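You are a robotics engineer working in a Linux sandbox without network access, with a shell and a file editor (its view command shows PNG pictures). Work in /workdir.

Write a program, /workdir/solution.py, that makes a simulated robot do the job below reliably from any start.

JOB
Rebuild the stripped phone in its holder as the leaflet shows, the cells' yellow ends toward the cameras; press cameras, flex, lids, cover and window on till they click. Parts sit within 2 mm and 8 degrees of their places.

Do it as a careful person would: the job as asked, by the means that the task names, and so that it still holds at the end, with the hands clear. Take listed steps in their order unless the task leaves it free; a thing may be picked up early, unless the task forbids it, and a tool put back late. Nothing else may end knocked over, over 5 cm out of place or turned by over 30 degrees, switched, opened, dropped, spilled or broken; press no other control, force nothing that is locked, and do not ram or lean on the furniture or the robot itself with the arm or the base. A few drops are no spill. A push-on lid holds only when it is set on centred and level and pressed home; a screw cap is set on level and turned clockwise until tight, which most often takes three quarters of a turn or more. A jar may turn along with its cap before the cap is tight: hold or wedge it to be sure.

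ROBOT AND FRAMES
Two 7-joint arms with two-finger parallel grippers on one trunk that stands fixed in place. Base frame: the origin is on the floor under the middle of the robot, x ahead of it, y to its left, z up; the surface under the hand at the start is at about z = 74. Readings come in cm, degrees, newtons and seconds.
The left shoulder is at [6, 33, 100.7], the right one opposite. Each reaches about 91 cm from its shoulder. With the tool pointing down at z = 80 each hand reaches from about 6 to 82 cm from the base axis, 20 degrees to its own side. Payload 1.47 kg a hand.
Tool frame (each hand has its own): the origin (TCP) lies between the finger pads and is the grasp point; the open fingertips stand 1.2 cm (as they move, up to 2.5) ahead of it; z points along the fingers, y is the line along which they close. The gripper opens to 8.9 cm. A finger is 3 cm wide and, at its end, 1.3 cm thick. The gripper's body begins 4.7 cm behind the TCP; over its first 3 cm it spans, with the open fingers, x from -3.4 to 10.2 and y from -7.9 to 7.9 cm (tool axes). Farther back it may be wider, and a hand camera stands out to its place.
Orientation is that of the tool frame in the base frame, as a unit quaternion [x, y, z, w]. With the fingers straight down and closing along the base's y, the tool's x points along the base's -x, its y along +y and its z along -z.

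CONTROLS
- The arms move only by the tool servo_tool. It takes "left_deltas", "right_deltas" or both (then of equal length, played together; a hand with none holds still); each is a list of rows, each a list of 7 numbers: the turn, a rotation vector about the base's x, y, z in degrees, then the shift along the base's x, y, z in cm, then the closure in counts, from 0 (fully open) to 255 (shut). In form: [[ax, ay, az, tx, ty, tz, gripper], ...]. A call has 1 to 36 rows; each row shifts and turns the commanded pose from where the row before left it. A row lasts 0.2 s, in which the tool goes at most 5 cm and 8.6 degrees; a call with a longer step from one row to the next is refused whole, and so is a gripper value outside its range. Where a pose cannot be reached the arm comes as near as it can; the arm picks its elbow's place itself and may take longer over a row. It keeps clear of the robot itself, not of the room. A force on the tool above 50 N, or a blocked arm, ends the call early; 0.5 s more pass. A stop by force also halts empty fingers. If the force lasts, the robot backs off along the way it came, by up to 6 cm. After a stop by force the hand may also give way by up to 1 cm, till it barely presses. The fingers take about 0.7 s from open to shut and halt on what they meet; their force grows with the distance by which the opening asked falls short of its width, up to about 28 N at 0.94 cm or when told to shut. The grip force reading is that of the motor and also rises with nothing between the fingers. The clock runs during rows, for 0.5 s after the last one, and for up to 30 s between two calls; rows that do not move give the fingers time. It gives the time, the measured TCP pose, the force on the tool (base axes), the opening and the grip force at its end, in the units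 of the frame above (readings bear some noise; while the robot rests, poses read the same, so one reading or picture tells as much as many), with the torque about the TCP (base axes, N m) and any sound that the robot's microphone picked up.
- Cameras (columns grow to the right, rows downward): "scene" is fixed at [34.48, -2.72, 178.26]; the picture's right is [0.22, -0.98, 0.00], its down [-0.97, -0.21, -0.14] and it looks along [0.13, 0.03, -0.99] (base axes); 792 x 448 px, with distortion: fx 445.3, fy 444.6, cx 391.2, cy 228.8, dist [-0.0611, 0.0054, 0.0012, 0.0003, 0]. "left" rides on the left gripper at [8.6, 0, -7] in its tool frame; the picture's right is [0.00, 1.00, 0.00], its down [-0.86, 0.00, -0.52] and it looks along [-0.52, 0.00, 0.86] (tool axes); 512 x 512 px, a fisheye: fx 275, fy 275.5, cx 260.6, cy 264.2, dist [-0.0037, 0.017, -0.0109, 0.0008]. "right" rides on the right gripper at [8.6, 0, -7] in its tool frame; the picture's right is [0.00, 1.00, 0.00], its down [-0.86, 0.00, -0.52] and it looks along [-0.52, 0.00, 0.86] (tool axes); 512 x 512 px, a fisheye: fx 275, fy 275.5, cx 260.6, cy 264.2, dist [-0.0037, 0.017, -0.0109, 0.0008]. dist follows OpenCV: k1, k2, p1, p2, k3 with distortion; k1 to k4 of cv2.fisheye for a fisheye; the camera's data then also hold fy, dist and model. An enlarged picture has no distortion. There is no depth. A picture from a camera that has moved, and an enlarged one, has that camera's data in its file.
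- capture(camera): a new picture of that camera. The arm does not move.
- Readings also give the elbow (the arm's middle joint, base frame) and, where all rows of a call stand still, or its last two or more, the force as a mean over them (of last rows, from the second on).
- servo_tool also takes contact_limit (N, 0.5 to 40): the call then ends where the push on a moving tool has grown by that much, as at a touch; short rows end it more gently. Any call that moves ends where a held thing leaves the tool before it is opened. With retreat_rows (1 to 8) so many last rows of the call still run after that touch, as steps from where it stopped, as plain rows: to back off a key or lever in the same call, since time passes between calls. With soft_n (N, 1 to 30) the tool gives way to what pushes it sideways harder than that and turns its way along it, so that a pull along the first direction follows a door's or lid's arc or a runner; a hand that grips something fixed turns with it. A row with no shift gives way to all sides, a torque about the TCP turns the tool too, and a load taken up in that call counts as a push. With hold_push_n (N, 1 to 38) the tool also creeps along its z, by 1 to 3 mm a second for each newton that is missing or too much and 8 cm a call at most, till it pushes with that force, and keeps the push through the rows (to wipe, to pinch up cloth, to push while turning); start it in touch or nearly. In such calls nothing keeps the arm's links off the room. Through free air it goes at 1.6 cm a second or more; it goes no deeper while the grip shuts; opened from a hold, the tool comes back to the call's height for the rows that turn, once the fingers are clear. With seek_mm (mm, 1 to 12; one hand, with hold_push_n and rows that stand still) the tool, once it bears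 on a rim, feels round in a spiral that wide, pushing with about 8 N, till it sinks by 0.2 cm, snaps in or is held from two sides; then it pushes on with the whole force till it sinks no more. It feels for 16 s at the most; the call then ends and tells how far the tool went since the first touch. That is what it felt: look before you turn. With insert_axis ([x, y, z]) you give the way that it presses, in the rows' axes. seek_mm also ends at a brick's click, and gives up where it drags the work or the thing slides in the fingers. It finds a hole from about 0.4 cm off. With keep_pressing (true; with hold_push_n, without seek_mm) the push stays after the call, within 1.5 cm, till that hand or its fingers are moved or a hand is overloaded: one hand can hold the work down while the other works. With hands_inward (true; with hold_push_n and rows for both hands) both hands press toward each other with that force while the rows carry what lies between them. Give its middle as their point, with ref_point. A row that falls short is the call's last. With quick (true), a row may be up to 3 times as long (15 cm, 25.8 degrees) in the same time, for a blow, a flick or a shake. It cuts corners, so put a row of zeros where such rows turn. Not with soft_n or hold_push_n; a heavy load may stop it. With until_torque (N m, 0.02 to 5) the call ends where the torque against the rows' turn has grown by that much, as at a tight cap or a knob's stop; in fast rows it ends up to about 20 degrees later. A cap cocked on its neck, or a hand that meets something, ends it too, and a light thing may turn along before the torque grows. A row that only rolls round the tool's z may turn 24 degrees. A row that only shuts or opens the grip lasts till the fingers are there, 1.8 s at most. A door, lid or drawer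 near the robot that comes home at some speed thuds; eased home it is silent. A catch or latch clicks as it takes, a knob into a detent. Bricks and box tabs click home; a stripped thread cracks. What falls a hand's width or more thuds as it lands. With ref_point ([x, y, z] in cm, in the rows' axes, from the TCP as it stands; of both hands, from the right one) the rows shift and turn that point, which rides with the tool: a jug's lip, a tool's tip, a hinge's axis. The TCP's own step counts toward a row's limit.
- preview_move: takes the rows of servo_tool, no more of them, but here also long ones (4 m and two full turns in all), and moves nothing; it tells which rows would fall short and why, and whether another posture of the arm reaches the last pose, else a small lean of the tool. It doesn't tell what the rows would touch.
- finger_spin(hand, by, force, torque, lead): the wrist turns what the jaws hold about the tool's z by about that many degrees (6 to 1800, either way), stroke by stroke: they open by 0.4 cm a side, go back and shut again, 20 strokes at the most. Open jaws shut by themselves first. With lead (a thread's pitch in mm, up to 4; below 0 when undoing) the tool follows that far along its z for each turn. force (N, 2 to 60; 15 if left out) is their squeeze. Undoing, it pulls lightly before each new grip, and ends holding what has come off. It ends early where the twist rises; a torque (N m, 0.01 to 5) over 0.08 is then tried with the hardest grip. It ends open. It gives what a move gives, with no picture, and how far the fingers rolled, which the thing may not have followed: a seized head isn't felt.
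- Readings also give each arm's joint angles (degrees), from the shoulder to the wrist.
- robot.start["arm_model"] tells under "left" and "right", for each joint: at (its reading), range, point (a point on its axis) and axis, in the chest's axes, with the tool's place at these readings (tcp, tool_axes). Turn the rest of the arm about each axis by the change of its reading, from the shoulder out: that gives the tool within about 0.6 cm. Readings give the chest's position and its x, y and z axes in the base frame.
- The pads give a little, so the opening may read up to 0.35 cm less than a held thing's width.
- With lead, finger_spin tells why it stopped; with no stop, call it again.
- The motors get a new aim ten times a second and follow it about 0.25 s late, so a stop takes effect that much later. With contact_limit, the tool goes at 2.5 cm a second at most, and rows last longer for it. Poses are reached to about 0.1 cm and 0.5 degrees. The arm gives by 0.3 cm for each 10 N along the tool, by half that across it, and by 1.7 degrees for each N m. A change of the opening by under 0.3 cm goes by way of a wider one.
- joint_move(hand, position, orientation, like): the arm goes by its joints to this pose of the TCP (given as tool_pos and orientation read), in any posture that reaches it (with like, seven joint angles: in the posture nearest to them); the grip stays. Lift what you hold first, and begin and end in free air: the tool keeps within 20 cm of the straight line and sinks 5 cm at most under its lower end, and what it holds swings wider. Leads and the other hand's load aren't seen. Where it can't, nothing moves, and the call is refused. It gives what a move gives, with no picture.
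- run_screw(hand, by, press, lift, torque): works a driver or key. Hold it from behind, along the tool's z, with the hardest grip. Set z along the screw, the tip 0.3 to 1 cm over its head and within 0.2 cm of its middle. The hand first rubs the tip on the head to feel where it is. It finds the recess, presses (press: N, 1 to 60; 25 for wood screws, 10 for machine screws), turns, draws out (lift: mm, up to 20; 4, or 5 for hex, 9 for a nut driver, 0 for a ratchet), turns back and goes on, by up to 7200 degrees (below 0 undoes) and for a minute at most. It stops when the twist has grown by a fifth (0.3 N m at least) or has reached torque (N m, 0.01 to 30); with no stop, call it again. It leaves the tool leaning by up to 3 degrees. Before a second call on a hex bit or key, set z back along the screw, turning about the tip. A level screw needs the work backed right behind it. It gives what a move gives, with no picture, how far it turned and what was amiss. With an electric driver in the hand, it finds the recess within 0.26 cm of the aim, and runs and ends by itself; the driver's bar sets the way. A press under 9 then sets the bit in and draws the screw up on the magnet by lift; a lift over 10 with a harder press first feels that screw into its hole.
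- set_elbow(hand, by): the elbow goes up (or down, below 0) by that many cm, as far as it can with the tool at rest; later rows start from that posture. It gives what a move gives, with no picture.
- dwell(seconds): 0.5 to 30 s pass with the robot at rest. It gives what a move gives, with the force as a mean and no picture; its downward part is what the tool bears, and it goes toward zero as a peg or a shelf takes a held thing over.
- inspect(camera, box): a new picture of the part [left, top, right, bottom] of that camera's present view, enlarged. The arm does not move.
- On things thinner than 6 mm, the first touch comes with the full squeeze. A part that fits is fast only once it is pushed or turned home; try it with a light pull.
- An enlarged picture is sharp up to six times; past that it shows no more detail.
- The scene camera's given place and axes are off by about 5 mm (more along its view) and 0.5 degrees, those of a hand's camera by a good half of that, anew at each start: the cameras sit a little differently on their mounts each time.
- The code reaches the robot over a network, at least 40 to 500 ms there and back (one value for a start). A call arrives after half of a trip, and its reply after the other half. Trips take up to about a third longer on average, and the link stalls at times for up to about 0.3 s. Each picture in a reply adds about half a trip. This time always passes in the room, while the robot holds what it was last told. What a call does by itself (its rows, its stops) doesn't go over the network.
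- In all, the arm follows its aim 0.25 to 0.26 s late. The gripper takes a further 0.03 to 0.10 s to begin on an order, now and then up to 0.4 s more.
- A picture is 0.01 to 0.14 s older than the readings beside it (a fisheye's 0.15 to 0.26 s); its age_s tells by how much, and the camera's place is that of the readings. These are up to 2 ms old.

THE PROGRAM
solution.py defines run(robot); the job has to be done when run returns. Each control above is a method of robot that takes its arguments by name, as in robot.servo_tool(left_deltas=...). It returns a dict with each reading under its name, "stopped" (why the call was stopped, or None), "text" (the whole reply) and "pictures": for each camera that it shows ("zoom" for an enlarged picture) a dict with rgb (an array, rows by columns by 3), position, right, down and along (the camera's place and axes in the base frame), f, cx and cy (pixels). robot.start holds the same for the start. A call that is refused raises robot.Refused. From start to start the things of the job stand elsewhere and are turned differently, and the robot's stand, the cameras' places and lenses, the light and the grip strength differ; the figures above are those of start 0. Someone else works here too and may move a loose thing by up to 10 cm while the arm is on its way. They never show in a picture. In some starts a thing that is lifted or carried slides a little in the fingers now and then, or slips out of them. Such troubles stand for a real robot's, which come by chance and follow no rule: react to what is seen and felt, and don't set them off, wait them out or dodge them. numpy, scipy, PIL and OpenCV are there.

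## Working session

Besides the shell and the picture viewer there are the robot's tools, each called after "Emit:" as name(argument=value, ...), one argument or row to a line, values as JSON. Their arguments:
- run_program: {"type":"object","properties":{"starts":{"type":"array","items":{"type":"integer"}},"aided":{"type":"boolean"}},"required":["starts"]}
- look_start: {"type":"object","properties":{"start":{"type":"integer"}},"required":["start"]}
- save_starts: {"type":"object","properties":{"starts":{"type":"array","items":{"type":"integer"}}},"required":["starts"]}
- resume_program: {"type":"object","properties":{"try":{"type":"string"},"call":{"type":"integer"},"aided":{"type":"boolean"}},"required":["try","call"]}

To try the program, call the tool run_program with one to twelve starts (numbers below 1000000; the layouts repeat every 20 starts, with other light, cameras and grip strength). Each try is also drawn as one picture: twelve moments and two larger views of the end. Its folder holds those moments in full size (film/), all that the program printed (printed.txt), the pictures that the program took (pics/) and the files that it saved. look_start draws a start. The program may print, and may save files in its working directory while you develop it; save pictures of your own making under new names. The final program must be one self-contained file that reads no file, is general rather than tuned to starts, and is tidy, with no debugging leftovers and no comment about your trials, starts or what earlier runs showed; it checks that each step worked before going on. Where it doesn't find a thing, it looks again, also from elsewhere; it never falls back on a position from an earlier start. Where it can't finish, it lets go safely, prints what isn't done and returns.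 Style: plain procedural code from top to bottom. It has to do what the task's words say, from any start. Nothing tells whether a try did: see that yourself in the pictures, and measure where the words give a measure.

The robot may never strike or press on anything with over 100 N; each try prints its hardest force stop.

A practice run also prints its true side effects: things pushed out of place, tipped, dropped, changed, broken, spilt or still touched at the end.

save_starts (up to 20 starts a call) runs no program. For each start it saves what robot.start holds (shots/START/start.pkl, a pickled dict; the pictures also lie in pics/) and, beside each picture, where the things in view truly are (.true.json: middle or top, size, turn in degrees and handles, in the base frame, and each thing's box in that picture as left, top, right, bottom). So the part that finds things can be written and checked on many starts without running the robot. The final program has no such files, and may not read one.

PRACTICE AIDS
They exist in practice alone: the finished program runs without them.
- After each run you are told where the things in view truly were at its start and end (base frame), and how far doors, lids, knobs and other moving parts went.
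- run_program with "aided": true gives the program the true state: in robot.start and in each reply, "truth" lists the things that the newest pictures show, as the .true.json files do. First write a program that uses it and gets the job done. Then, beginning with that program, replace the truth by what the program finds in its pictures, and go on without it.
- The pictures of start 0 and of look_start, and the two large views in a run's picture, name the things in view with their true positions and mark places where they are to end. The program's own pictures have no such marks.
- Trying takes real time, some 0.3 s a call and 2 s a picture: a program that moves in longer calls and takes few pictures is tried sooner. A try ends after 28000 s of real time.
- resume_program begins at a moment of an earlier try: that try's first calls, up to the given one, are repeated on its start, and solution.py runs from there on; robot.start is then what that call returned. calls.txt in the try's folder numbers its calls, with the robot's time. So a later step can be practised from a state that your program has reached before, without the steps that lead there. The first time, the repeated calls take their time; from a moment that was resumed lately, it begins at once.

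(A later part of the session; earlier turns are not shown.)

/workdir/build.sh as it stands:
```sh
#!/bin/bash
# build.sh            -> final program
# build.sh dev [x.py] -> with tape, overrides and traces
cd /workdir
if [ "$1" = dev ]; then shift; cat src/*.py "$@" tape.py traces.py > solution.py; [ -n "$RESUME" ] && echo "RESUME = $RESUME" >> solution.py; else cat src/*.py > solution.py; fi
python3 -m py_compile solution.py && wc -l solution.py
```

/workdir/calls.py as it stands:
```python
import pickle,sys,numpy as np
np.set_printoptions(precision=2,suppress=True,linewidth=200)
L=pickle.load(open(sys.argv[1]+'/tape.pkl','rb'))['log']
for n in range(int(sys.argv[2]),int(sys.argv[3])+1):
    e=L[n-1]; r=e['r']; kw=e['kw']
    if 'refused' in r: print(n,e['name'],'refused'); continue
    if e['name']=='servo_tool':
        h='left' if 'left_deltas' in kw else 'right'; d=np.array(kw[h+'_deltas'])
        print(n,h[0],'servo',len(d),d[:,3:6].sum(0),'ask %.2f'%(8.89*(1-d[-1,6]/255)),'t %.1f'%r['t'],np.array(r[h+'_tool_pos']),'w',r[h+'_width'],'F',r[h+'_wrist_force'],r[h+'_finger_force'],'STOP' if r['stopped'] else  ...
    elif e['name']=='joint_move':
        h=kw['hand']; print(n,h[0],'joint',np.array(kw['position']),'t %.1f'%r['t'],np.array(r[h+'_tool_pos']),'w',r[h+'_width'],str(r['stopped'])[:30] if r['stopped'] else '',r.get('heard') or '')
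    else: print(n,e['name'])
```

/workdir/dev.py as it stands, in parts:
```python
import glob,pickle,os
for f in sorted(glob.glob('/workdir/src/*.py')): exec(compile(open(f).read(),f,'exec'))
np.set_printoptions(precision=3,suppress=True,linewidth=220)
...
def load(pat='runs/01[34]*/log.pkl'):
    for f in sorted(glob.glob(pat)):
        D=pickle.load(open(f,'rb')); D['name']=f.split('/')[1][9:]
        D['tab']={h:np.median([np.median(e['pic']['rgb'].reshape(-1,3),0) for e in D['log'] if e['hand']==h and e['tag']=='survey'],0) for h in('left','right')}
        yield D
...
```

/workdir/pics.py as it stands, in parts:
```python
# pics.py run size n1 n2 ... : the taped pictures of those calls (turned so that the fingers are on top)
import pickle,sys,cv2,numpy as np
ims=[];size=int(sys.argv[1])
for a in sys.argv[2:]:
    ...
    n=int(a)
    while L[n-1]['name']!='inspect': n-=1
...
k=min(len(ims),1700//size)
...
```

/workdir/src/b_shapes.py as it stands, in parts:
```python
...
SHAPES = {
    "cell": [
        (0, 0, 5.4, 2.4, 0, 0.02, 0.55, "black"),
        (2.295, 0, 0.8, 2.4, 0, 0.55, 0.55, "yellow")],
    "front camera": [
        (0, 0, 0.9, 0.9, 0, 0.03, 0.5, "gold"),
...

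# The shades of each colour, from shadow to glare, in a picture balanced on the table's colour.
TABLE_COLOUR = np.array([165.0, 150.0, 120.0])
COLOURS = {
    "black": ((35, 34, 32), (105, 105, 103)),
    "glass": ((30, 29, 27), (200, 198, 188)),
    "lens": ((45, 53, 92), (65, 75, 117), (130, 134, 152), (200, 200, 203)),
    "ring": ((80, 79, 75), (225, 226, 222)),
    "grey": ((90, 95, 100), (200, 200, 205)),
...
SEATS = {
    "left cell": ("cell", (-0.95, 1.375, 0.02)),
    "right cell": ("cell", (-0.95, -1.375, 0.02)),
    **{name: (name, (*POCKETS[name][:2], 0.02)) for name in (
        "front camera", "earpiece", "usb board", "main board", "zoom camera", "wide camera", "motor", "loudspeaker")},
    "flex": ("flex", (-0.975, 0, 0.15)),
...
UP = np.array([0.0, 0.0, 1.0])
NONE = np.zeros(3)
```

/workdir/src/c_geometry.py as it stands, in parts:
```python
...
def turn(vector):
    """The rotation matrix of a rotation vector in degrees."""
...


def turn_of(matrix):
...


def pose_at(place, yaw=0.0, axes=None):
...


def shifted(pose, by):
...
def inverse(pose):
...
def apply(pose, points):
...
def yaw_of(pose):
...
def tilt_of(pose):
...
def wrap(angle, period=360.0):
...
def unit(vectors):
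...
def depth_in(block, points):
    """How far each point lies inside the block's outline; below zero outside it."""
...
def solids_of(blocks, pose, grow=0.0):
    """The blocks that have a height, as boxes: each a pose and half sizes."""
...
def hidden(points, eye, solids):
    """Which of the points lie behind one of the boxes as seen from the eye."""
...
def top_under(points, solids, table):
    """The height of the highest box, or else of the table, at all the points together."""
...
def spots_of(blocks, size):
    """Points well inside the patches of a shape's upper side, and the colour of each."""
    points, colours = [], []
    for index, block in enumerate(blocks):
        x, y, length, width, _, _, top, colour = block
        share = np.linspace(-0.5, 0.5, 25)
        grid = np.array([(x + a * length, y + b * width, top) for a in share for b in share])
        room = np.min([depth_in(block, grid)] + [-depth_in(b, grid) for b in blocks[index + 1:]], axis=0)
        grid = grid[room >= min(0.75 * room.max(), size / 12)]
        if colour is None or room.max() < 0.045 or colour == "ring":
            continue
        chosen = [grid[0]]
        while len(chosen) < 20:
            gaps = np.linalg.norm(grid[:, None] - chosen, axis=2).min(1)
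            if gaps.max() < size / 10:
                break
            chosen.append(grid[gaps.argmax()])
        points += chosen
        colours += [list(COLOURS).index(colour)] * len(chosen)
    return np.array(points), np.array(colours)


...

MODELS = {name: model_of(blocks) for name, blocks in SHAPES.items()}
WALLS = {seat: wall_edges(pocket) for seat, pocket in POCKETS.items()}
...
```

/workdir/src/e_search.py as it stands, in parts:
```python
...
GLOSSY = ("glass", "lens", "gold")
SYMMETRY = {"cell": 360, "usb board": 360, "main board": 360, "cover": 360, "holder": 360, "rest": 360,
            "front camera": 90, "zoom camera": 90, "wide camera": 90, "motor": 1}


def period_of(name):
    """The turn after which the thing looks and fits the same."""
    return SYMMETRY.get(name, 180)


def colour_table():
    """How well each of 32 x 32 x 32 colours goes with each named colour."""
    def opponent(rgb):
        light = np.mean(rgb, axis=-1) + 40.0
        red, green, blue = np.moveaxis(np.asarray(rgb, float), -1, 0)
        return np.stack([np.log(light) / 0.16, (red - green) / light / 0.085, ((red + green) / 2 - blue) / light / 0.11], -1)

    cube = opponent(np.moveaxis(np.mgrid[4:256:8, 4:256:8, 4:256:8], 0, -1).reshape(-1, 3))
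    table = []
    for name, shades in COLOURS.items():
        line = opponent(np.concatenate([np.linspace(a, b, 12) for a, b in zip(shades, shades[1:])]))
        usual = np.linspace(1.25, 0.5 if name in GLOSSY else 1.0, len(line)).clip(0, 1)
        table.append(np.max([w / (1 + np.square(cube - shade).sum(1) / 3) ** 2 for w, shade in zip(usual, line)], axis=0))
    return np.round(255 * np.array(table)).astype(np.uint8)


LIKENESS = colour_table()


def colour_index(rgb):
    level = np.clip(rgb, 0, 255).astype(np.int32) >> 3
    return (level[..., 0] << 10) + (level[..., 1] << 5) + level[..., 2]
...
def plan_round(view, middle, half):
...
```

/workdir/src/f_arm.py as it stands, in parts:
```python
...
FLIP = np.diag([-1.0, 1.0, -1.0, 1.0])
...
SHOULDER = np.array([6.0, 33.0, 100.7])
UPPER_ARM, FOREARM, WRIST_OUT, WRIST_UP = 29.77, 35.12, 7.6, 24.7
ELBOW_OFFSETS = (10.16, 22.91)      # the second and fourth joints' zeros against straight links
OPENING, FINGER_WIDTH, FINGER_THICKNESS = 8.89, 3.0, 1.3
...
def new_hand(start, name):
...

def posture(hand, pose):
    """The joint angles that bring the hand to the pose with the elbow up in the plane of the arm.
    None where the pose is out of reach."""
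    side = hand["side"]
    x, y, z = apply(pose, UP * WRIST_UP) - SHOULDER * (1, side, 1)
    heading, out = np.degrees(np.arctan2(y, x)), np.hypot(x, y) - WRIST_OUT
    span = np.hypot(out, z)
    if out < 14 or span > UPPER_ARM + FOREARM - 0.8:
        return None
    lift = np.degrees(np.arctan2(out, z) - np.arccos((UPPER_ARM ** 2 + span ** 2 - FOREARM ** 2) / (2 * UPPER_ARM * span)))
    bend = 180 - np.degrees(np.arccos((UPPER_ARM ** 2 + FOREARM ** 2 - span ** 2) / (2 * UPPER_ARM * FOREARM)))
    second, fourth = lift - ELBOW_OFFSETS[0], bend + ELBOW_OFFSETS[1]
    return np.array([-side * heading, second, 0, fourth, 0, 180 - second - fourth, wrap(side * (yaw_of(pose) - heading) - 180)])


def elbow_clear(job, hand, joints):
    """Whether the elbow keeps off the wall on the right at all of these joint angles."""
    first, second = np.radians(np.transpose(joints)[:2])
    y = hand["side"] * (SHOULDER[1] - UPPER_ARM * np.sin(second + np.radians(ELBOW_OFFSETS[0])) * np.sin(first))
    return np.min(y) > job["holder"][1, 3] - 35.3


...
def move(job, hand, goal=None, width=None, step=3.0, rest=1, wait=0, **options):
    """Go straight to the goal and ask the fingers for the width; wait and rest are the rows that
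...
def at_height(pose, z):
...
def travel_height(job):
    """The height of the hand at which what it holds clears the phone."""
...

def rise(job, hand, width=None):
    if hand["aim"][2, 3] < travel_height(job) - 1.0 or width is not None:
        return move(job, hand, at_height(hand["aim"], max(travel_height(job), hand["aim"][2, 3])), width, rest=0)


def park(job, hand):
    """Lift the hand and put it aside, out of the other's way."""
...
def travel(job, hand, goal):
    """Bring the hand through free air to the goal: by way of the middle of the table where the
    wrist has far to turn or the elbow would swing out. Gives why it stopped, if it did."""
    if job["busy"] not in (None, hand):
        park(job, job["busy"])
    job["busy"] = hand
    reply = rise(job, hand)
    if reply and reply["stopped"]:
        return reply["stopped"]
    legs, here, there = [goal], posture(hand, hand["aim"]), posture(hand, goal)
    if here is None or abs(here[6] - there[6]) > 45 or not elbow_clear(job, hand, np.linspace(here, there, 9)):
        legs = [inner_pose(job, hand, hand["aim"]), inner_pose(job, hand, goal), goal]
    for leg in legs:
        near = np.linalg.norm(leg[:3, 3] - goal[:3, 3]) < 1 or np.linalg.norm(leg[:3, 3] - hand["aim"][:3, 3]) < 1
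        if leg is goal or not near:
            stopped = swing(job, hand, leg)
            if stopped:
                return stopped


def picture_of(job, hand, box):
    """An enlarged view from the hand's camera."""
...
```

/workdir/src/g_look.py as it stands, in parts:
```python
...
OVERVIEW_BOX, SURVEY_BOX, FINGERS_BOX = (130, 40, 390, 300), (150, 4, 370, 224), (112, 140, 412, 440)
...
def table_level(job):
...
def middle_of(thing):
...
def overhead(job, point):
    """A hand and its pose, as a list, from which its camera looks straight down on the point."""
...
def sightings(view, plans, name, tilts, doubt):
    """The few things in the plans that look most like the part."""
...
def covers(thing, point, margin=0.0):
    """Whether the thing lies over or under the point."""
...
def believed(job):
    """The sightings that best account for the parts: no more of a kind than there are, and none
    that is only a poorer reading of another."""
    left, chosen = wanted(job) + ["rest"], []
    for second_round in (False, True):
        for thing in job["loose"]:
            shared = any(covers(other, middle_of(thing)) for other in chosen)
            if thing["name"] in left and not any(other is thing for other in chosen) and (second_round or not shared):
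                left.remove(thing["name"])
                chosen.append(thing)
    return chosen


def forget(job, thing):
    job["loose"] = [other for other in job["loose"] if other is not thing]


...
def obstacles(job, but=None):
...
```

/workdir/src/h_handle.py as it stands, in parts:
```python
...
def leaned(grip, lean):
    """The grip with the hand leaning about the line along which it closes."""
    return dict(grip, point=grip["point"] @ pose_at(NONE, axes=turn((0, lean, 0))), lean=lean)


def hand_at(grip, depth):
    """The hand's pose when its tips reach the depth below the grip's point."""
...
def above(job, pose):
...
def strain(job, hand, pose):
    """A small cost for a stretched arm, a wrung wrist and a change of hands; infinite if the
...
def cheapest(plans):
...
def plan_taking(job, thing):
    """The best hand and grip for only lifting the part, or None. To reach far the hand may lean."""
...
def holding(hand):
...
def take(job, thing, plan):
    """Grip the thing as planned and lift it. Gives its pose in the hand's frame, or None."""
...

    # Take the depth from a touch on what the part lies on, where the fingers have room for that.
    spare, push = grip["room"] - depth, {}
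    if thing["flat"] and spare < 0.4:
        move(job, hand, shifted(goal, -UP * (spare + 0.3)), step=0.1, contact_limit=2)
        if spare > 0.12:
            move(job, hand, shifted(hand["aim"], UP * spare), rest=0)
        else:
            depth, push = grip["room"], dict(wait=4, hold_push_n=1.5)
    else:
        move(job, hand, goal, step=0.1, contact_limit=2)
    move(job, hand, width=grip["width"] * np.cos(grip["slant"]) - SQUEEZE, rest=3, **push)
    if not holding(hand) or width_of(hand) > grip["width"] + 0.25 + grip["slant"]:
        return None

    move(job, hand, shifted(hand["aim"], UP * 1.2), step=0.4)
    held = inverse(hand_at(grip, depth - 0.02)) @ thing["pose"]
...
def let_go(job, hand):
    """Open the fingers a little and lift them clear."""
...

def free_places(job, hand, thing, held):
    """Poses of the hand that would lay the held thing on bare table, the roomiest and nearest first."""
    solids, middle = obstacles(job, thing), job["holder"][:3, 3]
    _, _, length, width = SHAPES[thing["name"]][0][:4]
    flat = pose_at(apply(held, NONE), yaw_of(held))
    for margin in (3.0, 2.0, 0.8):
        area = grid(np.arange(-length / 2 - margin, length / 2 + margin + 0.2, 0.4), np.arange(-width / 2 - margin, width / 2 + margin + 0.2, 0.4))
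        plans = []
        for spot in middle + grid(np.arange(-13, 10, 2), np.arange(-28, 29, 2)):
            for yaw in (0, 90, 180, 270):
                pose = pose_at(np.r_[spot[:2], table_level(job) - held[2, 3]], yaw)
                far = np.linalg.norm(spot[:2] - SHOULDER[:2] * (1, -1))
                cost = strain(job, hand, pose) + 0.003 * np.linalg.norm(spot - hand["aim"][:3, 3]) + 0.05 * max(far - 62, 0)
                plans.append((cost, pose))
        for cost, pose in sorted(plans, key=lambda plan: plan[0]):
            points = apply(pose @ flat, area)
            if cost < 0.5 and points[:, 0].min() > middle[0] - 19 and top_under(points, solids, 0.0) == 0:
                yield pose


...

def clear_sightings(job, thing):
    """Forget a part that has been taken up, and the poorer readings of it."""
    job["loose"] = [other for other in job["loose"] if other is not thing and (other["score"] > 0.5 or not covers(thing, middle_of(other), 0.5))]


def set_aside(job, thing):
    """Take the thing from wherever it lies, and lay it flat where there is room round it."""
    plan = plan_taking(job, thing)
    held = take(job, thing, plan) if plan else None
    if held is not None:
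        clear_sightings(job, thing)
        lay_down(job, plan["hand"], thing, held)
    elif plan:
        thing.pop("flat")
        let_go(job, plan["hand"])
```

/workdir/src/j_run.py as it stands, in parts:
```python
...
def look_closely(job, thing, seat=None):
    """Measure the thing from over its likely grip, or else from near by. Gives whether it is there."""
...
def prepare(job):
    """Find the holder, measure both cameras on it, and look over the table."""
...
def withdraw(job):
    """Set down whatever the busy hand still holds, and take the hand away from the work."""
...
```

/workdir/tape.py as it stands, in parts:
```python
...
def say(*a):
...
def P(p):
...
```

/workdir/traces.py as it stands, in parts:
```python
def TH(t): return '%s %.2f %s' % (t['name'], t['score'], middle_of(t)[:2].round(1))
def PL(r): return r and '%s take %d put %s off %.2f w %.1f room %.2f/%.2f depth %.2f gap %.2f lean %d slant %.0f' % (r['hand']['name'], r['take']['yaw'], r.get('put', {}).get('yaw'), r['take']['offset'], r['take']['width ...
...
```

```bash
cd /workdir; export OMP_NUM_THREADS=1; cat > t34.py <<'E'
import pickle, numpy as np
np.set_printoptions(precision=2, suppress=True, linewidth=200)
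S = pickle.load(open('runs/022_start41/tape.pkl','rb'))['start']
print(S.keys())
for h in ('left','right'):
    M = S['arm_model'][h]
    print(h, M)
E
python3 t34.py | cut -c1-1500; ls runs | tail -15; du -sh runs; df -h /workdir | tail -1
```

```text
dict_keys(['stopped', 'text', 't', 'left_tool_pos', 'left_orientation', 'left_wrist_force', 'left_torque', 'left_width', 'left_finger_force', 'left_joint angles', 'left_elbow', 'right_tool_pos', 'right_orientation', 'right_wrist_force', 'right_torque', 'right_width', 'right_finger_force', 'right_joint angles', 'right_elbow', 'chest position', 'chest axes', 'pictures', 'arm_model'])
left {'at': [60.99, -22.68, -22.35, 120.1, -8.54, 81.14, -138.43], 'range': [[-175.0, 175.0], [-116.0, 118.0], [-175.0, 175.0], [-3.0, 181.0], [-175.0, 175.0], [-95.0, 178.0], [-175.0, 175.0]], 'point': [[6.0, 33.0, 0.0], [6.0, 33.0, 0.0], [0.52, 42.88, 27.03], [4.44, 39.93, 28.91], [31.41, 17.57, 31.2], [31.41, 17.57, 31.2], [37.1, 12.53, 21.5]], 'axis': [[0.0, 0.0, -1.0], [0.8746, 0.4849, 0.0], [0.187, -0.3373, -0.9227], [0.6387, 0.7553, -0.1466], [-0.7395, 0.6553, 0.1541], [0.6632, 0.7484, 0.0], [0.0, 0.0, 1.0]], 'slides': [False, False, False, False, False, False, False], 'tcp': [37.1, 12.53, 6.52], 'tool_axes': [[-1.0, -0.0004, 0.0], [-0.0004, 1.0, 0.0], [0.0, 0.0, -1.0]]}
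right {'at': [79.93, -32.84, -46.58, 121.48, -23.43, 83.04, -138.66], 'range': [[-175.0, 175.0], [-116.0, 118.0], [-175.0, 175.0], [-3.0, 181.0], [-175.0, 175.0], [-95.0, 178.0], [-175.0, 175.0]], 'point': [[6.0, -33.0, 0.0], [6.0, -33.0, 0.0], [3.22, -48.64, 24.62], [7.51, -46.33, 26.57], [35.72, -25.62, 29.5], [35.72, -25.62, 29.5], [41.43, -20.6, 19.8]], 'axis': [[0.0, 0.0, 1.0], [-0.9846, 0.1749, 0.0], [-0.0948, -0.5339, 0.8402], [-0.5701, 0.721, 0.3938], [0.7455, 0.6555, -0.1208], [-0.6604, 0.7509, -0.0009], [0.0009, -0.0004, -1.0]], 'slides': [False, False, False, False, False, False, False], 'tcp': [41.44, -20.61, 4.82], 'tool_axes': [[-1.0, 0.0001, -0.0009], [0.0001, 1.0, -0.0004], [0.0009, -0.0004, -1.0]]}
020_start5
020_start8
021_start8
022_start41
022_start42
022_start43
022_start46
022_start47
022_start49
022_start50
022_start51
022_start52
022_start53
022_start55
022_start57
3.3G	runs
/dev/vda        252G  5.5G   76G   7% /
```

```bash
cd /workdir; export OMP_NUM_THREADS=1; cp -r src tmp/src_022; python3 - <<'E'
import re
p='src/f_arm.py'; s=open(p).read()
a=s.index('def posture('); b=s.index('def elbow_clear')
s=s[:a]+'''def angle_about(axis, start, end):
    return np.degrees(np.arctan2(axis @ np.cross(start, end), start @ end))


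def posture(hand, pose):
    """The joint angles that bring the hand to the pose with the elbow straight up from the line
    between shoulder and wrist. None where the pose is out of reach."""
    side, back = hand["side"], pose[:3, 2]
    forearm = flange = apply(pose, UP * WRIST_UP) - SHOULDER * (1, side, 1)
    for _ in range(1 if back[2] > 0.999 else 4):
        offset = unit(forearm - back * (forearm @ back))
        x, y, z = flange - WRIST_OUT * offset
        heading, out, span = np.arctan2(y, x), np.hypot(x, y), np.linalg.norm((x, y, z))
        if out < 14 or span > UPPER_ARM + FOREARM - 0.8:
            return None
        lift = np.arctan2(out, z) - np.arccos((UPPER_ARM ** 2 + span ** 2 - FOREARM ** 2) / (2 * UPPER_ARM * span))
        bend = np.pi - np.arccos((UPPER_ARM ** 2 + FOREARM ** 2 - span ** 2) / (2 * UPPER_ARM * FOREARM))
        second, fourth = np.degrees(lift) - ELBOW_OFFSETS[0], np.degrees(bend) + ELBOW_OFFSETS[1]
        pitch = np.radians(second + fourth)
        forearm = np.array([np.sin(pitch) * np.cos(heading), np.sin(pitch) * np.sin(heading), np.cos(pitch)])
    fifth = angle_about(forearm, np.array([-np.sin(heading), np.cos(heading), 0]), np.cross(back, offset))
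    seventh = angle_about(back, -offset, pose[:3, 0])
    return np.array([-side * np.degrees(heading), second, 0, fourth, -side * fifth, np.degrees(np.arccos(-back @ forearm)), side * seventh])


'''+s[b:]
open(p,'w').write(s)
E
cat > t34.py <<'E'
exec(open('dev.py').read())
import time
S = pickle.load(open('runs/022_start41/tape.pkl','rb'))['start']
def fk(h,q):
    M=S['arm_model'][h]; T=np.eye(4)
    for a,p,ax,v in zip(M['at'],M['point'],M['axis'],q):
        R=turn(np.array(ax)*(v-a)); T=T@pose_at(np.array(p)-R@p,axes=R)
    E=T@pose_at(M['tcp'],axes=np.array(M['tool_axes']).T)
    return shifted(E,np.array([0,0,100.7]))@FLIP
for h in ('left','right'):
    hand=new_hand(S,h)
    for place,yaw,lean in [((45,10,80),90,0),((45,10,80),-90,12),((45,15,76),90,68),((45,15,76),90,-38),((35,-15,76),90,68),((35,-15,76),-90,68),((35,-20,76),120,68),((55,20,76),60,68)]:
        G=pose_at(place,yaw)@pose_at(NONE,axes=turn((0,lean,0)))
        q=posture(hand,G)
        if q is None: print(h,place,None); continue
        F=fk(h,q); print(h,place,yaw,lean,q.round(0),(F-G)[:3,3].round(1),turn_of(F@inverse(G)).round(1))
t=time.time()
for i in range(300): posture(hand,pose_at((45,10,80),30))
print((time.time()-t)/300)
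E
python3 t34.py
```

```text
left (45, 10, 80) 90 0 [ 31.  13.   0. 132.  -0.  35. -59.] [-0. -0.  0.] [-0. -0. -0.]
left (45, 10, 80) -90 12 [ 34.  16.   0. 125. -14.  46. 135.] [0. 0. 0.] [ 0. -0.  0.]
left (45, 15, 76) 90 68 [  -3.   32.    0.  132.   81.   70. -163.] [0.1 0.  0.1] [-0.  -0.5 -0. ]
left (45, 15, 76) 90 -38 [ 38.  30.   0. 115. -32.  64. -29.] [ 0. -0.  0.] [ 0.  -0.1  0. ]
left (35, -15, 76) 90 68 [  46.   34.    0.  128.  129.   56. -165.] [0.1 0.  0. ] [-0.1 -0.3  0.1]
left (35, -15, 76) None
left (35, -20, 76) 120 68 [  62.   35.    0.  124. -178.   48.  179.] [-0.  0.  0.] [-0.  0. -0.]
left (55, 20, 76) 60 68 [  -7.   58.    0.   80.   48.   95. -148.] [0. 0. 0.] [-0.1 -0.1 -0.1]
right (45, 10, 80) 90 0 [ 48.  33.   0. 101.   0.  47. 138.] [-0.  0.  0.] [0. 0. 0.]
right (45, 10, 80) -90 12 [ 46.  28.   0. 110.  15.  33. -56.] [-0.  0.  0.] [0. 0. 0.]
right (45, 15, 76) None
right (45, 15, 76) 90 -38 [ 48.  37.   0. 107.  84.  25.  61.] [0.6 1.  0.8] [ 2.6 -1.8  0.3]
right (35, -15, 76) 90 68 [ 55.  43.   0. 109. -32.  91. 164.] [0. 0. 0.] [ 0. -0. -0.]
right (35, -15, 76) -90 68 [  -4.   24.    0.  150.   83.   69. -174.] [ 0.1 -0.   0. ] [ 0.  -0.5  0. ]
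right (35, -20, 76) 120 68 [ 59.  29.   0. 137. -57.  75. 168.] [0. 0. 0.] [ 0.1 -0.2 -0. ]
right (55, 20, 76) None
0.00023070335388183593
```

```bash
cd /workdir; export OMP_NUM_THREADS=1; cat >> t34.py <<'E'
print()
for h in ('left','right'):
    hand=new_hand(S,h)
    for x in (30,38,46,54):
        for y in (-30,-15,0,15,30):
            out=[]
            for yaw in range(0,360,15):
                Gs=[pose_at((x,y,76 if l in (68,-38) else 81),yaw)@pose_at(NONE,axes=turn((0,l,0))) for l in (68,45,20,0,-20,-38)]
                qs=[posture(hand,G) for G in Gs]
                if any(q is None for q in qs): continue
                qs=np.array(qs)
                if np.abs(qs[:,6]).max()>160 or np.abs(np.diff(qs[:,6])).max()>90 or qs[:,5].min()<20 or np.abs(qs[:,4]).max()>160: continue
                out.append('%d'%yaw)
            print(h,x,y,' '.join(out))
E
python3 t34.py | tail -40
```

```text
left 30 -30 195
left 30 -15 0 15 30 45 60 165 180 195 210 225
left 30 0 0 15 30 225 240 255
left 30 15 
left 30 30 
left 38 -30 
left 38 -15 15 30 45 60 75 165 180 195 210 225
left 38 0 0 15 30 45 60 210 225 240 255 270
left 38 15 
left 38 30 
left 46 -30 
left 46 -15 45 60 195 210 225
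left 46 0 15 30 45 60 75 195 210 225 240 255
left 46 15 30 45 60 75 240 255 270 285
left 46 30 60 75 270 285 300
left 54 -30 
left 54 -15 
left 54 0 45 60 75 90 195 210 225 240
left 54 15 45 60 75 90 105 225 240 255 270 285
left 54 30 45 60 75 90 105 240 255 270 285 300 315
right 30 -30 
right 30 -15 
right 30 0 0 105 120 135 330 345
right 30 15 0 135 150 165 180 195 300 315 330 345
right 30 30 165
right 38 -30 
right 38 -15 
right 38 0 0 90 105 120 135 150 300 315 330 345
right 38 15 135 150 165 180 195 285 300 315 330 345
right 38 30 
right 46 -30 60 75 90 285 300
right 46 -15 75 90 105 120 285 300 315 330
right 46 0 105 120 135 150 165 285 300 315 330 345
right 46 15 135 150 165 300 315
right 46 30 
right 54 -30 45 60 75 90 105 120 255 270 285 300 315
right 54 -15 75 90 105 120 135 255 270 285 300 315
right 54 0 120 135 150 165 270 285 300 315
right 54 15 
right 54 30 
```

```bash
cd /workdir; export OMP_NUM_THREADS=1; python3 - <<'E'
def sub(p, old, new):
    s=open(p).read(); assert s.count(old)==1, (p, old, s.count(old)); open(p,'w').write(s.replace(old,new))
sub('src/b_shapes.py', '''# The shades of each colour''', '''# The turn after which a thing looks and fits the same, where that is not half a turn.
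SYMMETRY = {"cell": 360, "usb board": 360, "main board": 360, "cover": 360, "holder": 360, "rest": 360,
            "front camera": 90, "zoom camera": 90, "wide camera": 90, "motor": 1, "motor upside down": 1}

# The shades of each colour''')
sub('src/e_search.py', '''SYMMETRY = {"cell": 360, "usb board": 360, "main board": 360, "cover": 360, "holder": 360, "rest": 360,
            "front camera": 90, "zoom camera": 90, "wide camera": 90, "motor": 1}


def period_of(name):
    """The turn after which the thing looks and fits the same."""
    return SYMMETRY.get(name, 180)
''', '')
sub('src/c_geometry.py', '''MODELS = {name''', '''def period_of(name):
    return SYMMETRY.get(name, 180)


def turned_shape(blocks, axes):
    """The solid blocks of a shape as they stand once it is turned onto another face."""
    solid = [block for block in blocks if block[6] > block[5]]
    middles = np.array([(x, y, (foot + top) / 2) for x, y, _, _, _, foot, top, _ in solid]) @ axes.T
    sizes = np.abs(np.array([(length, width, top - foot) for _, _, length, width, _, foot, top, _ in solid]) @ axes.T)
    middles -= (*middles[0, :2], (middles - sizes / 2)[:, 2].min())
    return [(x, y, length, width, block[4] * round(abs(axes[2, 2])), z - height / 2, z + height / 2, block[7])
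            for block, (x, y, z), (length, width, height) in zip(solid, middles.round(3), sizes.round(3))]


def fallen_shapes(part):
    """The shapes of a part as it may lie after a fall, by their names."""
    shapes = {part + " upside down": turned_shape(SHAPES[part], turn((180, 0, 0)))}
    for yaw, face in ((0, "end"), (90, "side"))[period_of(part) <= 90:]:
        shapes[f"{part} on its {face}"] = turned_shape(SHAPES[part], turn((0, -90, 0)) @ turn(UP * yaw))
    return {name: blocks for name, blocks in shapes.items() if blocks[0][6] < 2.5}


FALLEN = {part: fallen_shapes(part) for part, _ in SEATS.values()}
SHAPES.update(shape for shapes in FALLEN.values() for shape in shapes.items())
PART_OF = {name: part for part, shapes in FALLEN.items() for name in (part, *shapes)}
MODELS = {name''')
sub('src/c_geometry.py', '''        room = np.min([depth_in(block, grid)] + [-depth_in(b, grid) for b in blocks[index + 1:]], axis=0)
        grid = grid[room >= min(0.75 * room.max(), size / 12)]
        if colour is None or room.max() < 0.045 or colour == "ring":
            continue
''','''        over = [other for k, other in enumerate(blocks) if (other[6], k) > (top, index)]
        room = np.min([depth_in(block, grid)] + [-depth_in(other, grid) for other in over], axis=0)
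        grid = grid[room >= min(0.75 * room.max(), size / 12)]
        if colour is None or room.max() < 0.02 or colour == "ring":
            continue
''')
E
cat > t35.py <<'E'
exec(open('dev.py').read())
for n,m in MODELS.items(): print(n, len(m['edges']), len(m['spots']), [list(COLOURS)[c] for c in np.unique(m['colours'])], np.round([b[:7] for b in m['blocks']],2).tolist() if n not in FALLEN and n in PART_OF else '')
E
python3 t35.py | cut -c1-220; python3 pics.py 420 022_start41 | tail -1; grep -n "flex" runs/022_start41/trace.txt | head
```

```text
cell 128 25 ['black', 'yellow'] 
front camera 172 25 ['glass', 'lens', 'gold'] 
earpiece 142 27 ['black', 'white'] 
usb board 90 30 ['silver', 'gold', 'blue'] 
main board 146 37 ['black', 'silver', 'gold', 'green'] 
zoom camera 180 20 ['glass', 'lens', 'silver'] 
wide camera 172 25 ['black', 'glass', 'lens'] 
motor 80 25 ['silver', 'gold'] 
loudspeaker 138 24 ['black', 'red'] 
flex 62 20 ['orange'] 
speaker lid 164 55 ['black', 'silver'] 
copper lid 80 20 ['copper'] 
cover 278 20 ['teal'] 
window 144 30 ['black', 'glass', 'lens'] 
holder 1694 48 ['black', 'grey', 'silver'] 
rest 584 56 ['sky'] 
cell upside down 120 20 ['black'] [[0.0, 0.0, 5.4, 2.4, 0.0, 0.0, 0.53]]
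cell on its side 252 20 ['black'] [[0.0, 0.0, 0.53, 5.4, 0.0, 0.0, 2.4]]
front camera upside down 120 20 ['gold'] [[0.0, 0.0, 0.9, 0.9, 0.0, 0.0, 0.47]]
front camera on its side 196 20 ['gold'] [[0.0, 0.0, 0.47, 0.9, 0.0, 0.0, 0.9]]
earpiece upside down 116 20 ['white'] [[0.0, 0.0, 0.8, 1.6, 0.0, -0.0, 0.47]]
earpiece on its end 164 20 ['white'] [[0.0, 0.0, 0.48, 1.6, 0.0, 0.0, 0.8]]
earpiece on its side 292 20 ['white'] [[0.0, 0.0, 0.48, 0.8, 0.0, 0.0, 1.6]]
usb board upside down 76 20 ['blue'] [[0.0, 0.0, 1.9, 1.9, 0.0, 0.35, 0.5], [-0.5, -0.0, 0.88, 0.98, 0.12, 0.0, 0.35]]
usb board on its end 672 40 ['silver', 'blue'] [[0.0, 0.0, 0.15, 1.9, 0.0, 0.0, 1.9], [-0.25, 0.0, 0.35, 0.98, 0.0, 0.01, 0.89]]
usb board on its side 680 40 ['silver', 'blue'] [[0.0, 0.0, 0.15, 1.9, 0.0, 0.0, 1.9], [-0.25, -0.5, 0.35, 0.88, 0.0, 0.46, 1.44]]
main board upside down 96 20 ['green'] [[0.0, 0.0, 2.6, 3.2, 0.0, 0.39, 0.54], [0.2, 0.3, 1.38, 1.88, 0.0, -0.0, 0.39]]
zoom camera upside down 128 20 ['silver'] [[0.0, 0.0, 1.2, 1.2, 0.0, 0.0, 0.67]]
zoom camera on its side 184 20 ['silver'] [[0.0, 0.0, 0.67, 1.2, 0.0, 0.0, 1.2]]
wide camera upside down 120 20 ['black'] [[0.0, 0.0, 1.5, 1.5, 0.0, 0.0, 0.7]]
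wide camera on its side 208 20 ['black'] [[0.0, 0.0, 0.7, 1.5, 0.0, 0.0, 1.5]]
motor upside down 64 20 ['silver'] [[0.0, 0.0, 1.1, 1.1, 0.55, -0.0, 0.46]]
motor on its side 208 20 ['silver'] [[0.0, 0.0, 0.46, 1.1, 0.0, 0.0, 1.1]]
loudspeaker upside down 108 20 ['black'] [[0.0, 0.0, 1.9, 1.4, 0.0, 0.0, 0.5]]
loudspeaker on its end 276 20 ['black'] [[0.0, 0.0, 0.5, 1.4, 0.0, 0.0, 1.9]]
loudspeaker on its side 208 20 ['black'] [[0.0, 0.0, 0.5, 1.9, 0.0, 0.0, 1.4]]
flex upside down 62 20 ['orange'] [[0.0, 0.0, 7.4, 1.0, 0.0, 0.0, 0.05]]
flex on its side 620 20 ['orange'] [[0.0, 0.0, 0.05, 7.4, 0.0, 0.0, 1.0]]
speaker lid upside down 80 20 ['silver'] [[0.0, 0.0, 2.2, 1.7, 0.12, 0.0, 0.4]]
speaker lid on its end 320 20 ['silver'] [[0.0, 0.0, 0.4, 1.7, 0.0, 0.0, 2.2]]
speaker lid on its side 252 20 ['silver'] [[0.0, 0.0, 0.4, 2.2, 0.0, 0.0, 1.7]]
copper lid upside down 80 20 ['copper'] [[0.0, 0.0, 1.7, 2.2, 0.12, -0.0, 0.43]]
copper lid on its end 240 20 ['copper'] [[0.0, 0.0, 0.44, 2.2, 0.0, 0.0, 1.7]]
copper lid on its side 308 20 ['copper'] [[0.0, 0.0, 0.44, 1.7, 0.0, 0.0, 2.2]]
cover upside down 244 20 ['teal'] [[0.0, 0.0, 12.8, 5.9, 0.55, 0.0, 0.92]]
window upside down 80 20 ['black'] [[0.0, 0.0, 3.76, 2.08, 0.4, 0.0, 0.4]]
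window on its side 272 20 ['black'] [[0.0, 0.0, 0.4, 3.76, 0.0, 0.0, 2.08]]
3:#63 survey copper lid 0.87 [ 45.8 -18.2]; earpiece 0.86 [38.4 15. ]; cell 0.80 [49.6  8.7]; flex 0.76 [30.3 -0.6]; cell 0.75 [45.3  0.5]; speaker lid 0.72 [ 41.8 -22.7]; usb board 0.70 [ 35.8 -34.3]; wide camera 0.67 [22.6  4.7]; loudspeaker 0.66 [ 53.4 -29.2]; main board 0.66 [60.9 -8. ]; motor 0.65 [43.8 12.9]; window 0.62 [ 49.7 -42.6]; rest 0.61 [ 53.5 -10. ]; zoom camera 0.58 [56.5  0.4]; cover 0.48 [ 41.6 -43.8]; front camera 0.35 [ 24.5 -14.3]
112:#444 lying_flat flex 0.76 [30.3 -0.6] -> [30.48 -0.43 74.09] y25.5 t0.5 0.96
113:#452 take flex right take 180 put 180 off 0.00 w 1.0 room 0.55/0.13 depth 0.45 gap 0.32 lean 0 slant 0 => [ 0.02 -0.   -2.55] y180.0 t0.4 w 1.01 depth 0.49
117:#466 sight_seated flex [-0.01 -0.03  0.1 ] y-0.1 t4.8 0.90
119:#471 press flex 0.0 12 drag None clicks 4
120:#476 press flex 3.0 12 drag None clicks 4
121:#481 press flex -3.0 12 drag None clicks 4
122:#486 sight_seated flex [-0.01 -0.04 -0.01] y-0.4 t4.3 0.89
123:#486 settle SETTLED flex TrueTraceback (most recent call last):
  File "/workdir/pics.py", line 11, in <module>
    while len(ims)%k: ims.append(ims[0]*0)
          ~~~~~~~~^~
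ZeroDivisionError: integer modulo by zero
```

```bash
cd /workdir; export OMP_NUM_THREADS=1; python3 - <<'E'
import glob
G={}
for f in sorted(glob.glob('tmp/src_022/*.py'))[:3]: exec(open(f).read(),G)
print({n:len(m['spots']) for n,m in G['MODELS'].items()})
E
python3 pics.py 560 022_start41 444 448 451 | tail -1; python3 calls.py runs/022_start41 443 452 | cut -c1-170
```

```text
{'cell': 25, 'front camera': 25, 'earpiece': 27, 'usb board': 30, 'main board': 25, 'zoom camera': 20, 'wide camera': 25, 'motor': 25, 'loudspeaker': 24, 'flex': 20, 'speaker lid': 55, 'copper lid': 20, 'cover': 20, 'window': 30, 'holder': 48, 'rest': 56}
443 r joint [30.26 -0.57 81.56] t 763.1 [30.2  -0.58 81.55] w 8.84  
444 inspect
445 r servo 1 [0.22 0.15 0.  ] ask 1.50 t 765.6 [30.5  -0.42 81.51] w 1.49 F [-0.1, -0.7, -0.7] 0.1  
446 r servo 10 [ 0.    0.   -4.06] ask 1.50 t 768.5 [30.47 -0.53 77.57] w 1.49 F [0.0, 0.4, 0.7] 0.1  
447 inspect
448 r servo 1 [-0.23  0.03  0.  ] ask 1.50 t 770.3 [30.27 -0.4  77.61] w 1.49 F [0.5, 0.6, 0.2] 0.0  
449 r servo 15 [ 0.   0.  -1.3] ask 1.50 t 774.0 [30.31 -0.43 76.62] w 1.49 F [0.1, 0.3, 0.8] 0.0 STOP 
450 r servo 8 [0. 0. 0.] ask 0.55 t 777.1 [30.32 -0.42 76.62] w 1.01 F [0.4, -0.7, -0.2] 15.7  
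451 r servo 5 [0.  0.  1.2] ask 0.55 t 779.0 [30.38 -0.44 77.88] w 1.01 F [-0.4, 0.3, -0.1] 16.1  
452 inspect
```

View /workdir/tmp/m.png

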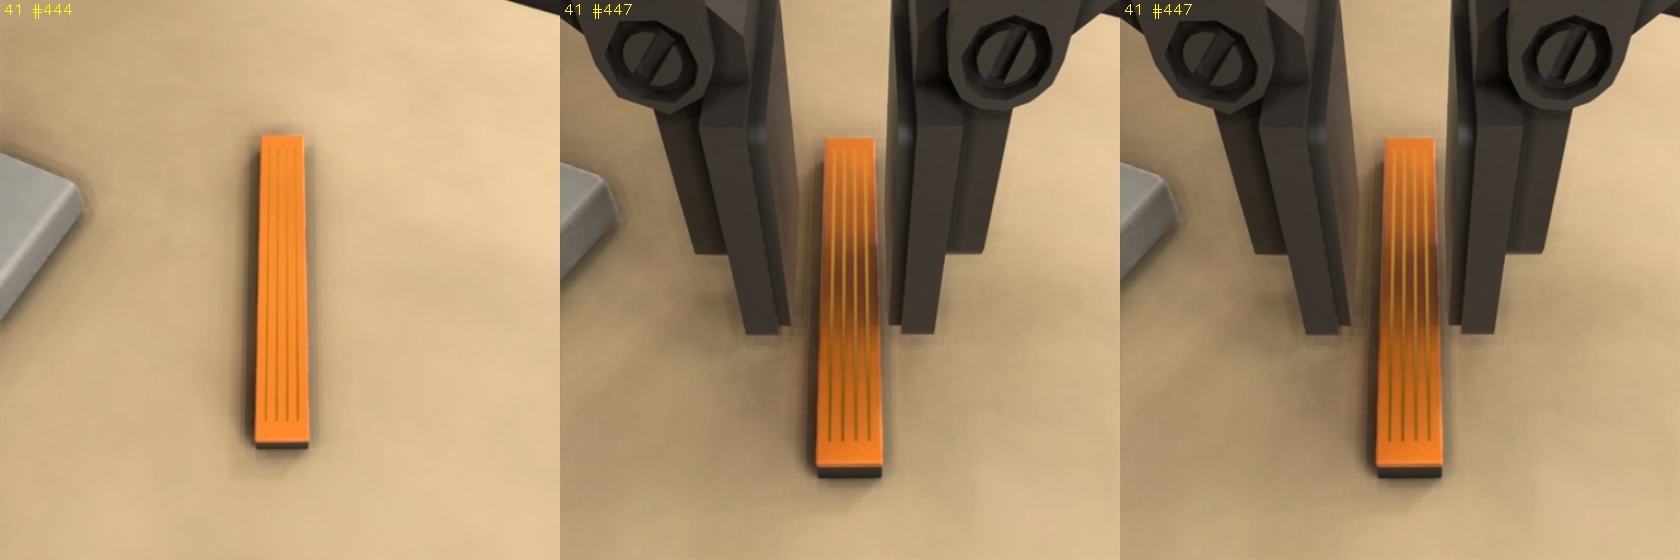

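```bash
cd /workdir; export OMP_NUM_THREADS=1; cat > ed.py <<'E'
def sub(p, old, new):
    p='/workdir/src/'+p+'.py' if '/' not in p else p
    s=open(p).read(); assert s.count(old)==1, (p, old, s.count(old)); open(p,'w').write(s.replace(old,new))
def between(p, start, end, new):
    p='/workdir/src/'+p+'.py'
    s=open(p).read(); a=s.index(start); b=s.index(end,a+1) if end else len(s); open(p,'w').write(s[:a]+new+s[b:])
E
python3 - <<'E'
from ed import *
sub('c_geometry','if colour is None or room.max() < 0.02 or colour == "ring":','if colour in (None, "ring") or room.max() < (0.045 if index else 0):')
sub('f_arm','''def rise(job, hand, width=None):
    if hand["aim"][2, 3] < travel_height(job) - 1.0 or width is not None:
        return move(job, hand, at_height(hand["aim"], max(travel_height(job), hand["aim"][2, 3])), width, rest=0)
''','''def upright(pose):
    return pose_at(pose[:3, 3], yaw_of(pose))


def leaning(pose, lean):
    """The pose leaning about the line along which the fingers close; above zero, away from the camera."""
    return pose @ pose_at(NONE, axes=turn((0, lean, 0)))


def rise(job, hand, width=None):
    """Lift the hand to the travel height, and there stand it up if it leans far."""
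    reply = None
    if hand["aim"][2, 3] < travel_height(job) - 1.0 or width is not None:
        reply = move(job, hand, at_height(hand["aim"], max(travel_height(job), hand["aim"][2, 3])), width, rest=0)
    return move(job, hand, upright(hand["aim"]), rest=0) if tilt_of(hand["aim"]) > 15 else reply
''')
sub('f_arm','''    if job["busy"] not in (None, hand):
        park(job, job["busy"])
''','''    if tilt_of(goal) > 15:
        return travel(job, hand, upright(goal)) or move(job, hand, goal, contact_limit=8)["stopped"]
    if job["busy"] not in (None, hand):
        park(job, job["busy"])
''')
sub('h_handle','''    """The grip with the hand leaning about the line along which it closes."""
    return dict(grip, point=grip["point"] @ pose_at(NONE, axes=turn((0, lean, 0))), lean=lean)''','''    return dict(grip, point=leaning(grip["point"], lean), lean=lean)''')
sub('h_handle','dict(wait=4, hold_push_n=1.5)','dict(wait=4, hold_push_n=1.5, insert_axis=[0, 0, -1])')
between('h_handle','def free_places','def clear_sightings','''def laid(job, thing, pose):
    """The thing as it would lie on the table under the pose."""
    return dict(name=thing["name"], pose=pose_at(np.r_[pose[:2, 3], table_level(job)], yaw_of(pose)), score=0.95)


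def free_places(job, hand, thing, held):
    """Poses of the hand that would lay the held thing on bare table away from where it lay, the
    roomiest and nearest first."""
    solids, middle = obstacles(job, thing) + solids_of(SHAPES[thing["name"]], thing["pose"]), job["holder"][:3, 3]
    _, _, length, width = SHAPES[thing["name"]][0][:4]
    spots = sorted(at_height(job["holder"], table_level(job) - held[2, 3])[:3, 3] + grid(range(-13, 10, 2), range(-28, 29, 2)),
                   key=lambda spot: np.linalg.norm(spot - hand["aim"][:3, 3]))
    yaws = sorted(range(0, 360, 30), key=lambda yaw: abs(wrap(yaw - yaw_of(hand["aim"]))))
    for margin in (3.0, 2.0, 0.8):
        area = grid(*(np.arange(-side / 2 - margin, side / 2 + margin + 0.2, 0.4) for side in (length, width)))
        for spot in spots:
            if np.linalg.norm(spot[:2] - SHOULDER[:2] * (1, -1)) > 64 or top_under(spot + grid((-margin, margin), (-margin, margin)) * 0.7, solids, 0.0):
                continue
            for pose in (pose_at(spot, yaw) for yaw in yaws):
                points = apply(laid(job, thing, pose @ held)["pose"], area)
                if strain(job, hand, pose) < 0.15 and points[:, 0].min() > middle[0] - 19 and top_under(points, solids, 0.0) == 0:
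                    yield pose


def lower(job, hand, z):
    """Bring the hand down till what it holds touches, at about the height z."""
    move(job, hand, at_height(hand["aim"], z + 2.0), step=1.0, rest=0, contact_limit=4)
    move(job, hand, at_height(hand["aim"], z - 1.0), step=0.15, contact_limit=2)


def lay_down(job, hand, thing, held, suits=lambda lying: True):
    """Lay the held thing on a free place that suits it. Gives whether it was held till then."""
    places = (pose for pose in free_places(job, hand, thing, held) if suits(laid(job, thing, pose @ held)))
    pose = next(places, at_height(hand["aim"], table_level(job) - held[2, 3]))
    forget(job, thing)
    travel(job, hand, above(job, pose))
    if holding(hand):
        lower(job, hand, pose[2, 3])
    kept = holding(hand)
    if kept:
        job["loose"].insert(0, laid(job, thing, hand["aim"] @ held))
    let_go(job, hand)
    return kept


''')
between('h_handle','def set_aside',None,'''def set_aside(job, thing, **options):
    """Take the thing from wherever it lies, and lay it flat where there is room round it."""
    plan = plan_taking(job, thing)
    held = take(job, thing, plan) if plan else None
    if held is not None:
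        clear_sightings(job, thing)
        lay_down(job, plan["hand"], thing, held, **options)
    elif plan:
        thing.pop("flat")
        let_go(job, plan["hand"])


# ---------------------------------------------------------------------------------------------
# Righting a part that has fallen over
# ---------------------------------------------------------------------------------------------
# The hand takes the part with a corner of its fingers while it leans far to one side, and sets it
# down leaning to the other. That rolls the part onto its next face, always toward the right.

FAR_LEAN, CAMERA_LEAN = 68, 37      # as far as the hand's body and its camera clear the table
HULL = np.concatenate([grid(np.arange(-10.2, 3.5, 0.8), np.arange(-8, 8.1, 0.8)) + UP * 4.7,
                       *(grid((-1.5, 1.5), np.arange(-4, 4.1, 0.8)) + UP * z for z in np.arange(-2, 4.7, 0.8)),
                       *(grid((4.5,), range(-6, 7, 2)) + UP * z for z in range(8, 30, 2))])


def hand_clear(job, pose, solids):
    """Whether the leaning hand keeps over the work's part of the table and off all that lies there."""
    points = apply(pose, HULL)
    x, y, _ = (points - job["holder"][:3, 3]).T
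    return x.max() < 21 and -40 < y.min() and y.max() < 33 and not hidden(points - UP * 0.7, points + UP, solids).any()


def plan_rolling(job, thing):
    """The best hand and grip for rolling the thing over where it lies, or None."""
    name, top = thing["name"], MODELS[thing["name"]]["height"]
    solids = [(pose, half + 0.4) for pose, half in obstacles(job, thing)]
    plans = []
    for yaw in range(0, 360, 180 if "on its" in name else 15 if period_of(name) == 1 else 90):
        length, width = SHAPES[name][0][2:4] if yaw % 180 == 0 else SHAPES[name][0][3:1:-1]
        slender = length > 6 * top or "board" in name
        held_part = max(min(length - 0.15, 0.8 if period_of(name) == 1 else 0.5), length - 2.4)
        offset = length / 2 - held_part - FINGER_WIDTH / 2 * np.cos(np.radians(FAR_LEAN))
        point = thing["pose"] @ pose_at(UP * top, yaw) @ pose_at((offset, 0, 0))
        grip = leaned(dict(yaw=yaw, offset=offset, point=upright(point), width=width, room=top, slant=0), FAR_LEAN)
        release = min(np.degrees(np.arcsin(min((length - held_part + 0.3) / FINGER_WIDTH, 1))), CAMERA_LEAN if slender else 90 - FAR_LEAN)
        start, end = hand_at(grip, top), hand_at(leaned(dict(grip, point=upright(point)), -release), top)
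        if width < 6 and 20 < yaw_of(point) < 160 and hand_clear(job, start, solids) and hand_clear(job, end, solids):
            for hand in job["hands"]:
                cost = sum(strain(job, hand, pose) for pose in (start, leaning(start, -FAR_LEAN / 2), upright(start), end))
                plans.append(dict(cost=cost - 0.5 * slender * length, hand=hand, take=grip, depth=top, end=end))
    return cheapest(plans)


def roll_over(job, thing):
    """Roll the thing onto its next face; where there is no room for that, move it to where there is."""
    plan = plan_rolling(job, thing) if thing["flat"] else None
    if plan is None:
        return set_aside(job, thing, suits=lambda lying: plan_rolling(dict(job, loose=others(job, thing)), lying))
    hand, held = plan["hand"], take(job, thing, plan)
    if held is not None:
        move(job, hand, above(job, hand["aim"]), step=1.0, rest=0)
        move(job, hand, above(job, plan["end"]), contact_limit=8)
        lower(job, hand, plan["end"][2, 3])
    forget(job, thing)
    job["missed"] = middle_of(thing)
    let_go(job, hand)
''')
sub('g_look','''def forget(job, thing):
    job["loose"] = [other for other in job["loose"] if other is not thing]
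''','''def others(job, thing):
    return [other for other in job["loose"] if other is not thing]


def forget(job, thing):
    job["loose"] = others(job, thing)
''')
sub('g_look','''            if thing["name"] in left and not any(other is thing for other in chosen) and (second_round or not shared):
                left.remove(thing["name"])
''','''            part = PART_OF.get(thing["name"], "rest")
            if part in left and not any(other is thing for other in chosen) and (second_round or not shared):
                left.remove(part)
''')
E
cat > exp5.py <<'E'

ORDER = {0: ["front camera", "speaker lid", "flex"], 1: ["copper lid", "motor", "cell"], 2: ["earpiece", "usb board", "window"], 3: ["wide camera", "main board", "loudspeaker"], 4: ["zoom camera", "cover", "copper lid"]}
LONG = {'cell':'battery cell','motor':'vibration motor','flex':'flex bridge','copper lid':'copper shield lid','cover':'teal back cover','window':'camera window'}
def truth_near(part, place):
    T = [t for t in _T.last.get('truth', []) if part in t['name'] or LONG.get(part) == t['name']]
    return str([{k: v for k, v in t.items() if k not in ('box', 'handles', 'name')} for t in T])[:420]
def run(robot):
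    hands = [new_hand(robot.start, name) for name in ("right", "left")]
    job = dict(robot=robot, hands=hands, busy=None, holder=None, filled=[], loose=[], clicks=0)
    prepare(job)
    say('holder', P(job['holder']))
    for part in ORDER[int(abs(robot.start['left_joint angles'][0]) * 10 + abs(robot.start['left_joint angles'][1]) * 10) % 5]:
        thing = next((t for t in believed(job) if t['name'] == part), None)
        rolls = 0
        for step in range(7):
            if thing is None or not look_closely(job, thing): say('LOST', part); break
            say('AT', len(_T.log), thing['name'], P(thing['pose']), thing['flat'], truth_near(part, None))
            if rolls == 4 or rolls and thing['name'] == part: break
            plan = plan_rolling(job, thing) if thing['flat'] else None
            say('PLAN', PL(plan), plan and P(plan['end']))
            place = middle_of(thing)
            roll_over(job, thing)
            if plan is None:
                thing = job['loose'][0]; continue
            rolls += 1
            best = []
            for hand, pose in overhead(job, place):
                travel(job, hand, pose)
                view = picture_of(job, hand, SURVEY_BOX)
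                say('OVER', len(_T.log), part, truth_near(part, None))
                plans = [plan_round(view, np.r_[place[:2], table_level(job) + 0.5], 6 + MODELS[part]['radius'])]
                best = sorted([t for name in (part, *FALLEN[part]) for t in sightings(view, plans, name, (0,), (1, 1, 0.3, 2, 2, 20))], key=lambda t: -t['score'])
                best = [t for t in best if not any(covers(o, middle_of(t)) for o in believed(job) if o['score'] > 0.5)]
                say('SEEN', '; '.join(TH(t) + ' z%.2f' % t['pose'][2, 3] for t in best[:5]))
            best = [t for t in best if rolls > 2 or t['name'] != part]
            thing = best[0] if best else None
            if thing: thing['score'] = 0.95; job['loose'].insert(0, thing)
    withdraw(job)
E
sed -i "s/^trace('lay_down'.*/trace('lay_down', lambda r, job, hand, thing, held: '%s %s' % (r, TH(job['loose'][0])))/" traces.py
python3 - <<'E'
import pickle
for s in range(0,20):
    S=pickle.load(open(f'shots/{s}/start.pkl','rb')); print(s,int(abs(S['left_joint angles'][0]) * 10 + abs(S['left_joint angles'][1]) * 10) % 5,end='; ')
E
./build.sh dev exp5.py
```

```text
0 0; 1 4; 2 1; 3 4; 4 2; 5 4; 6 1; 7 2; 8 4; 9 4; 10 2; 11 0; 12 3; 13 1; 14 2; 15 1; 16 0; 17 0; 18 3; 19 1; 1861 solution.py
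```

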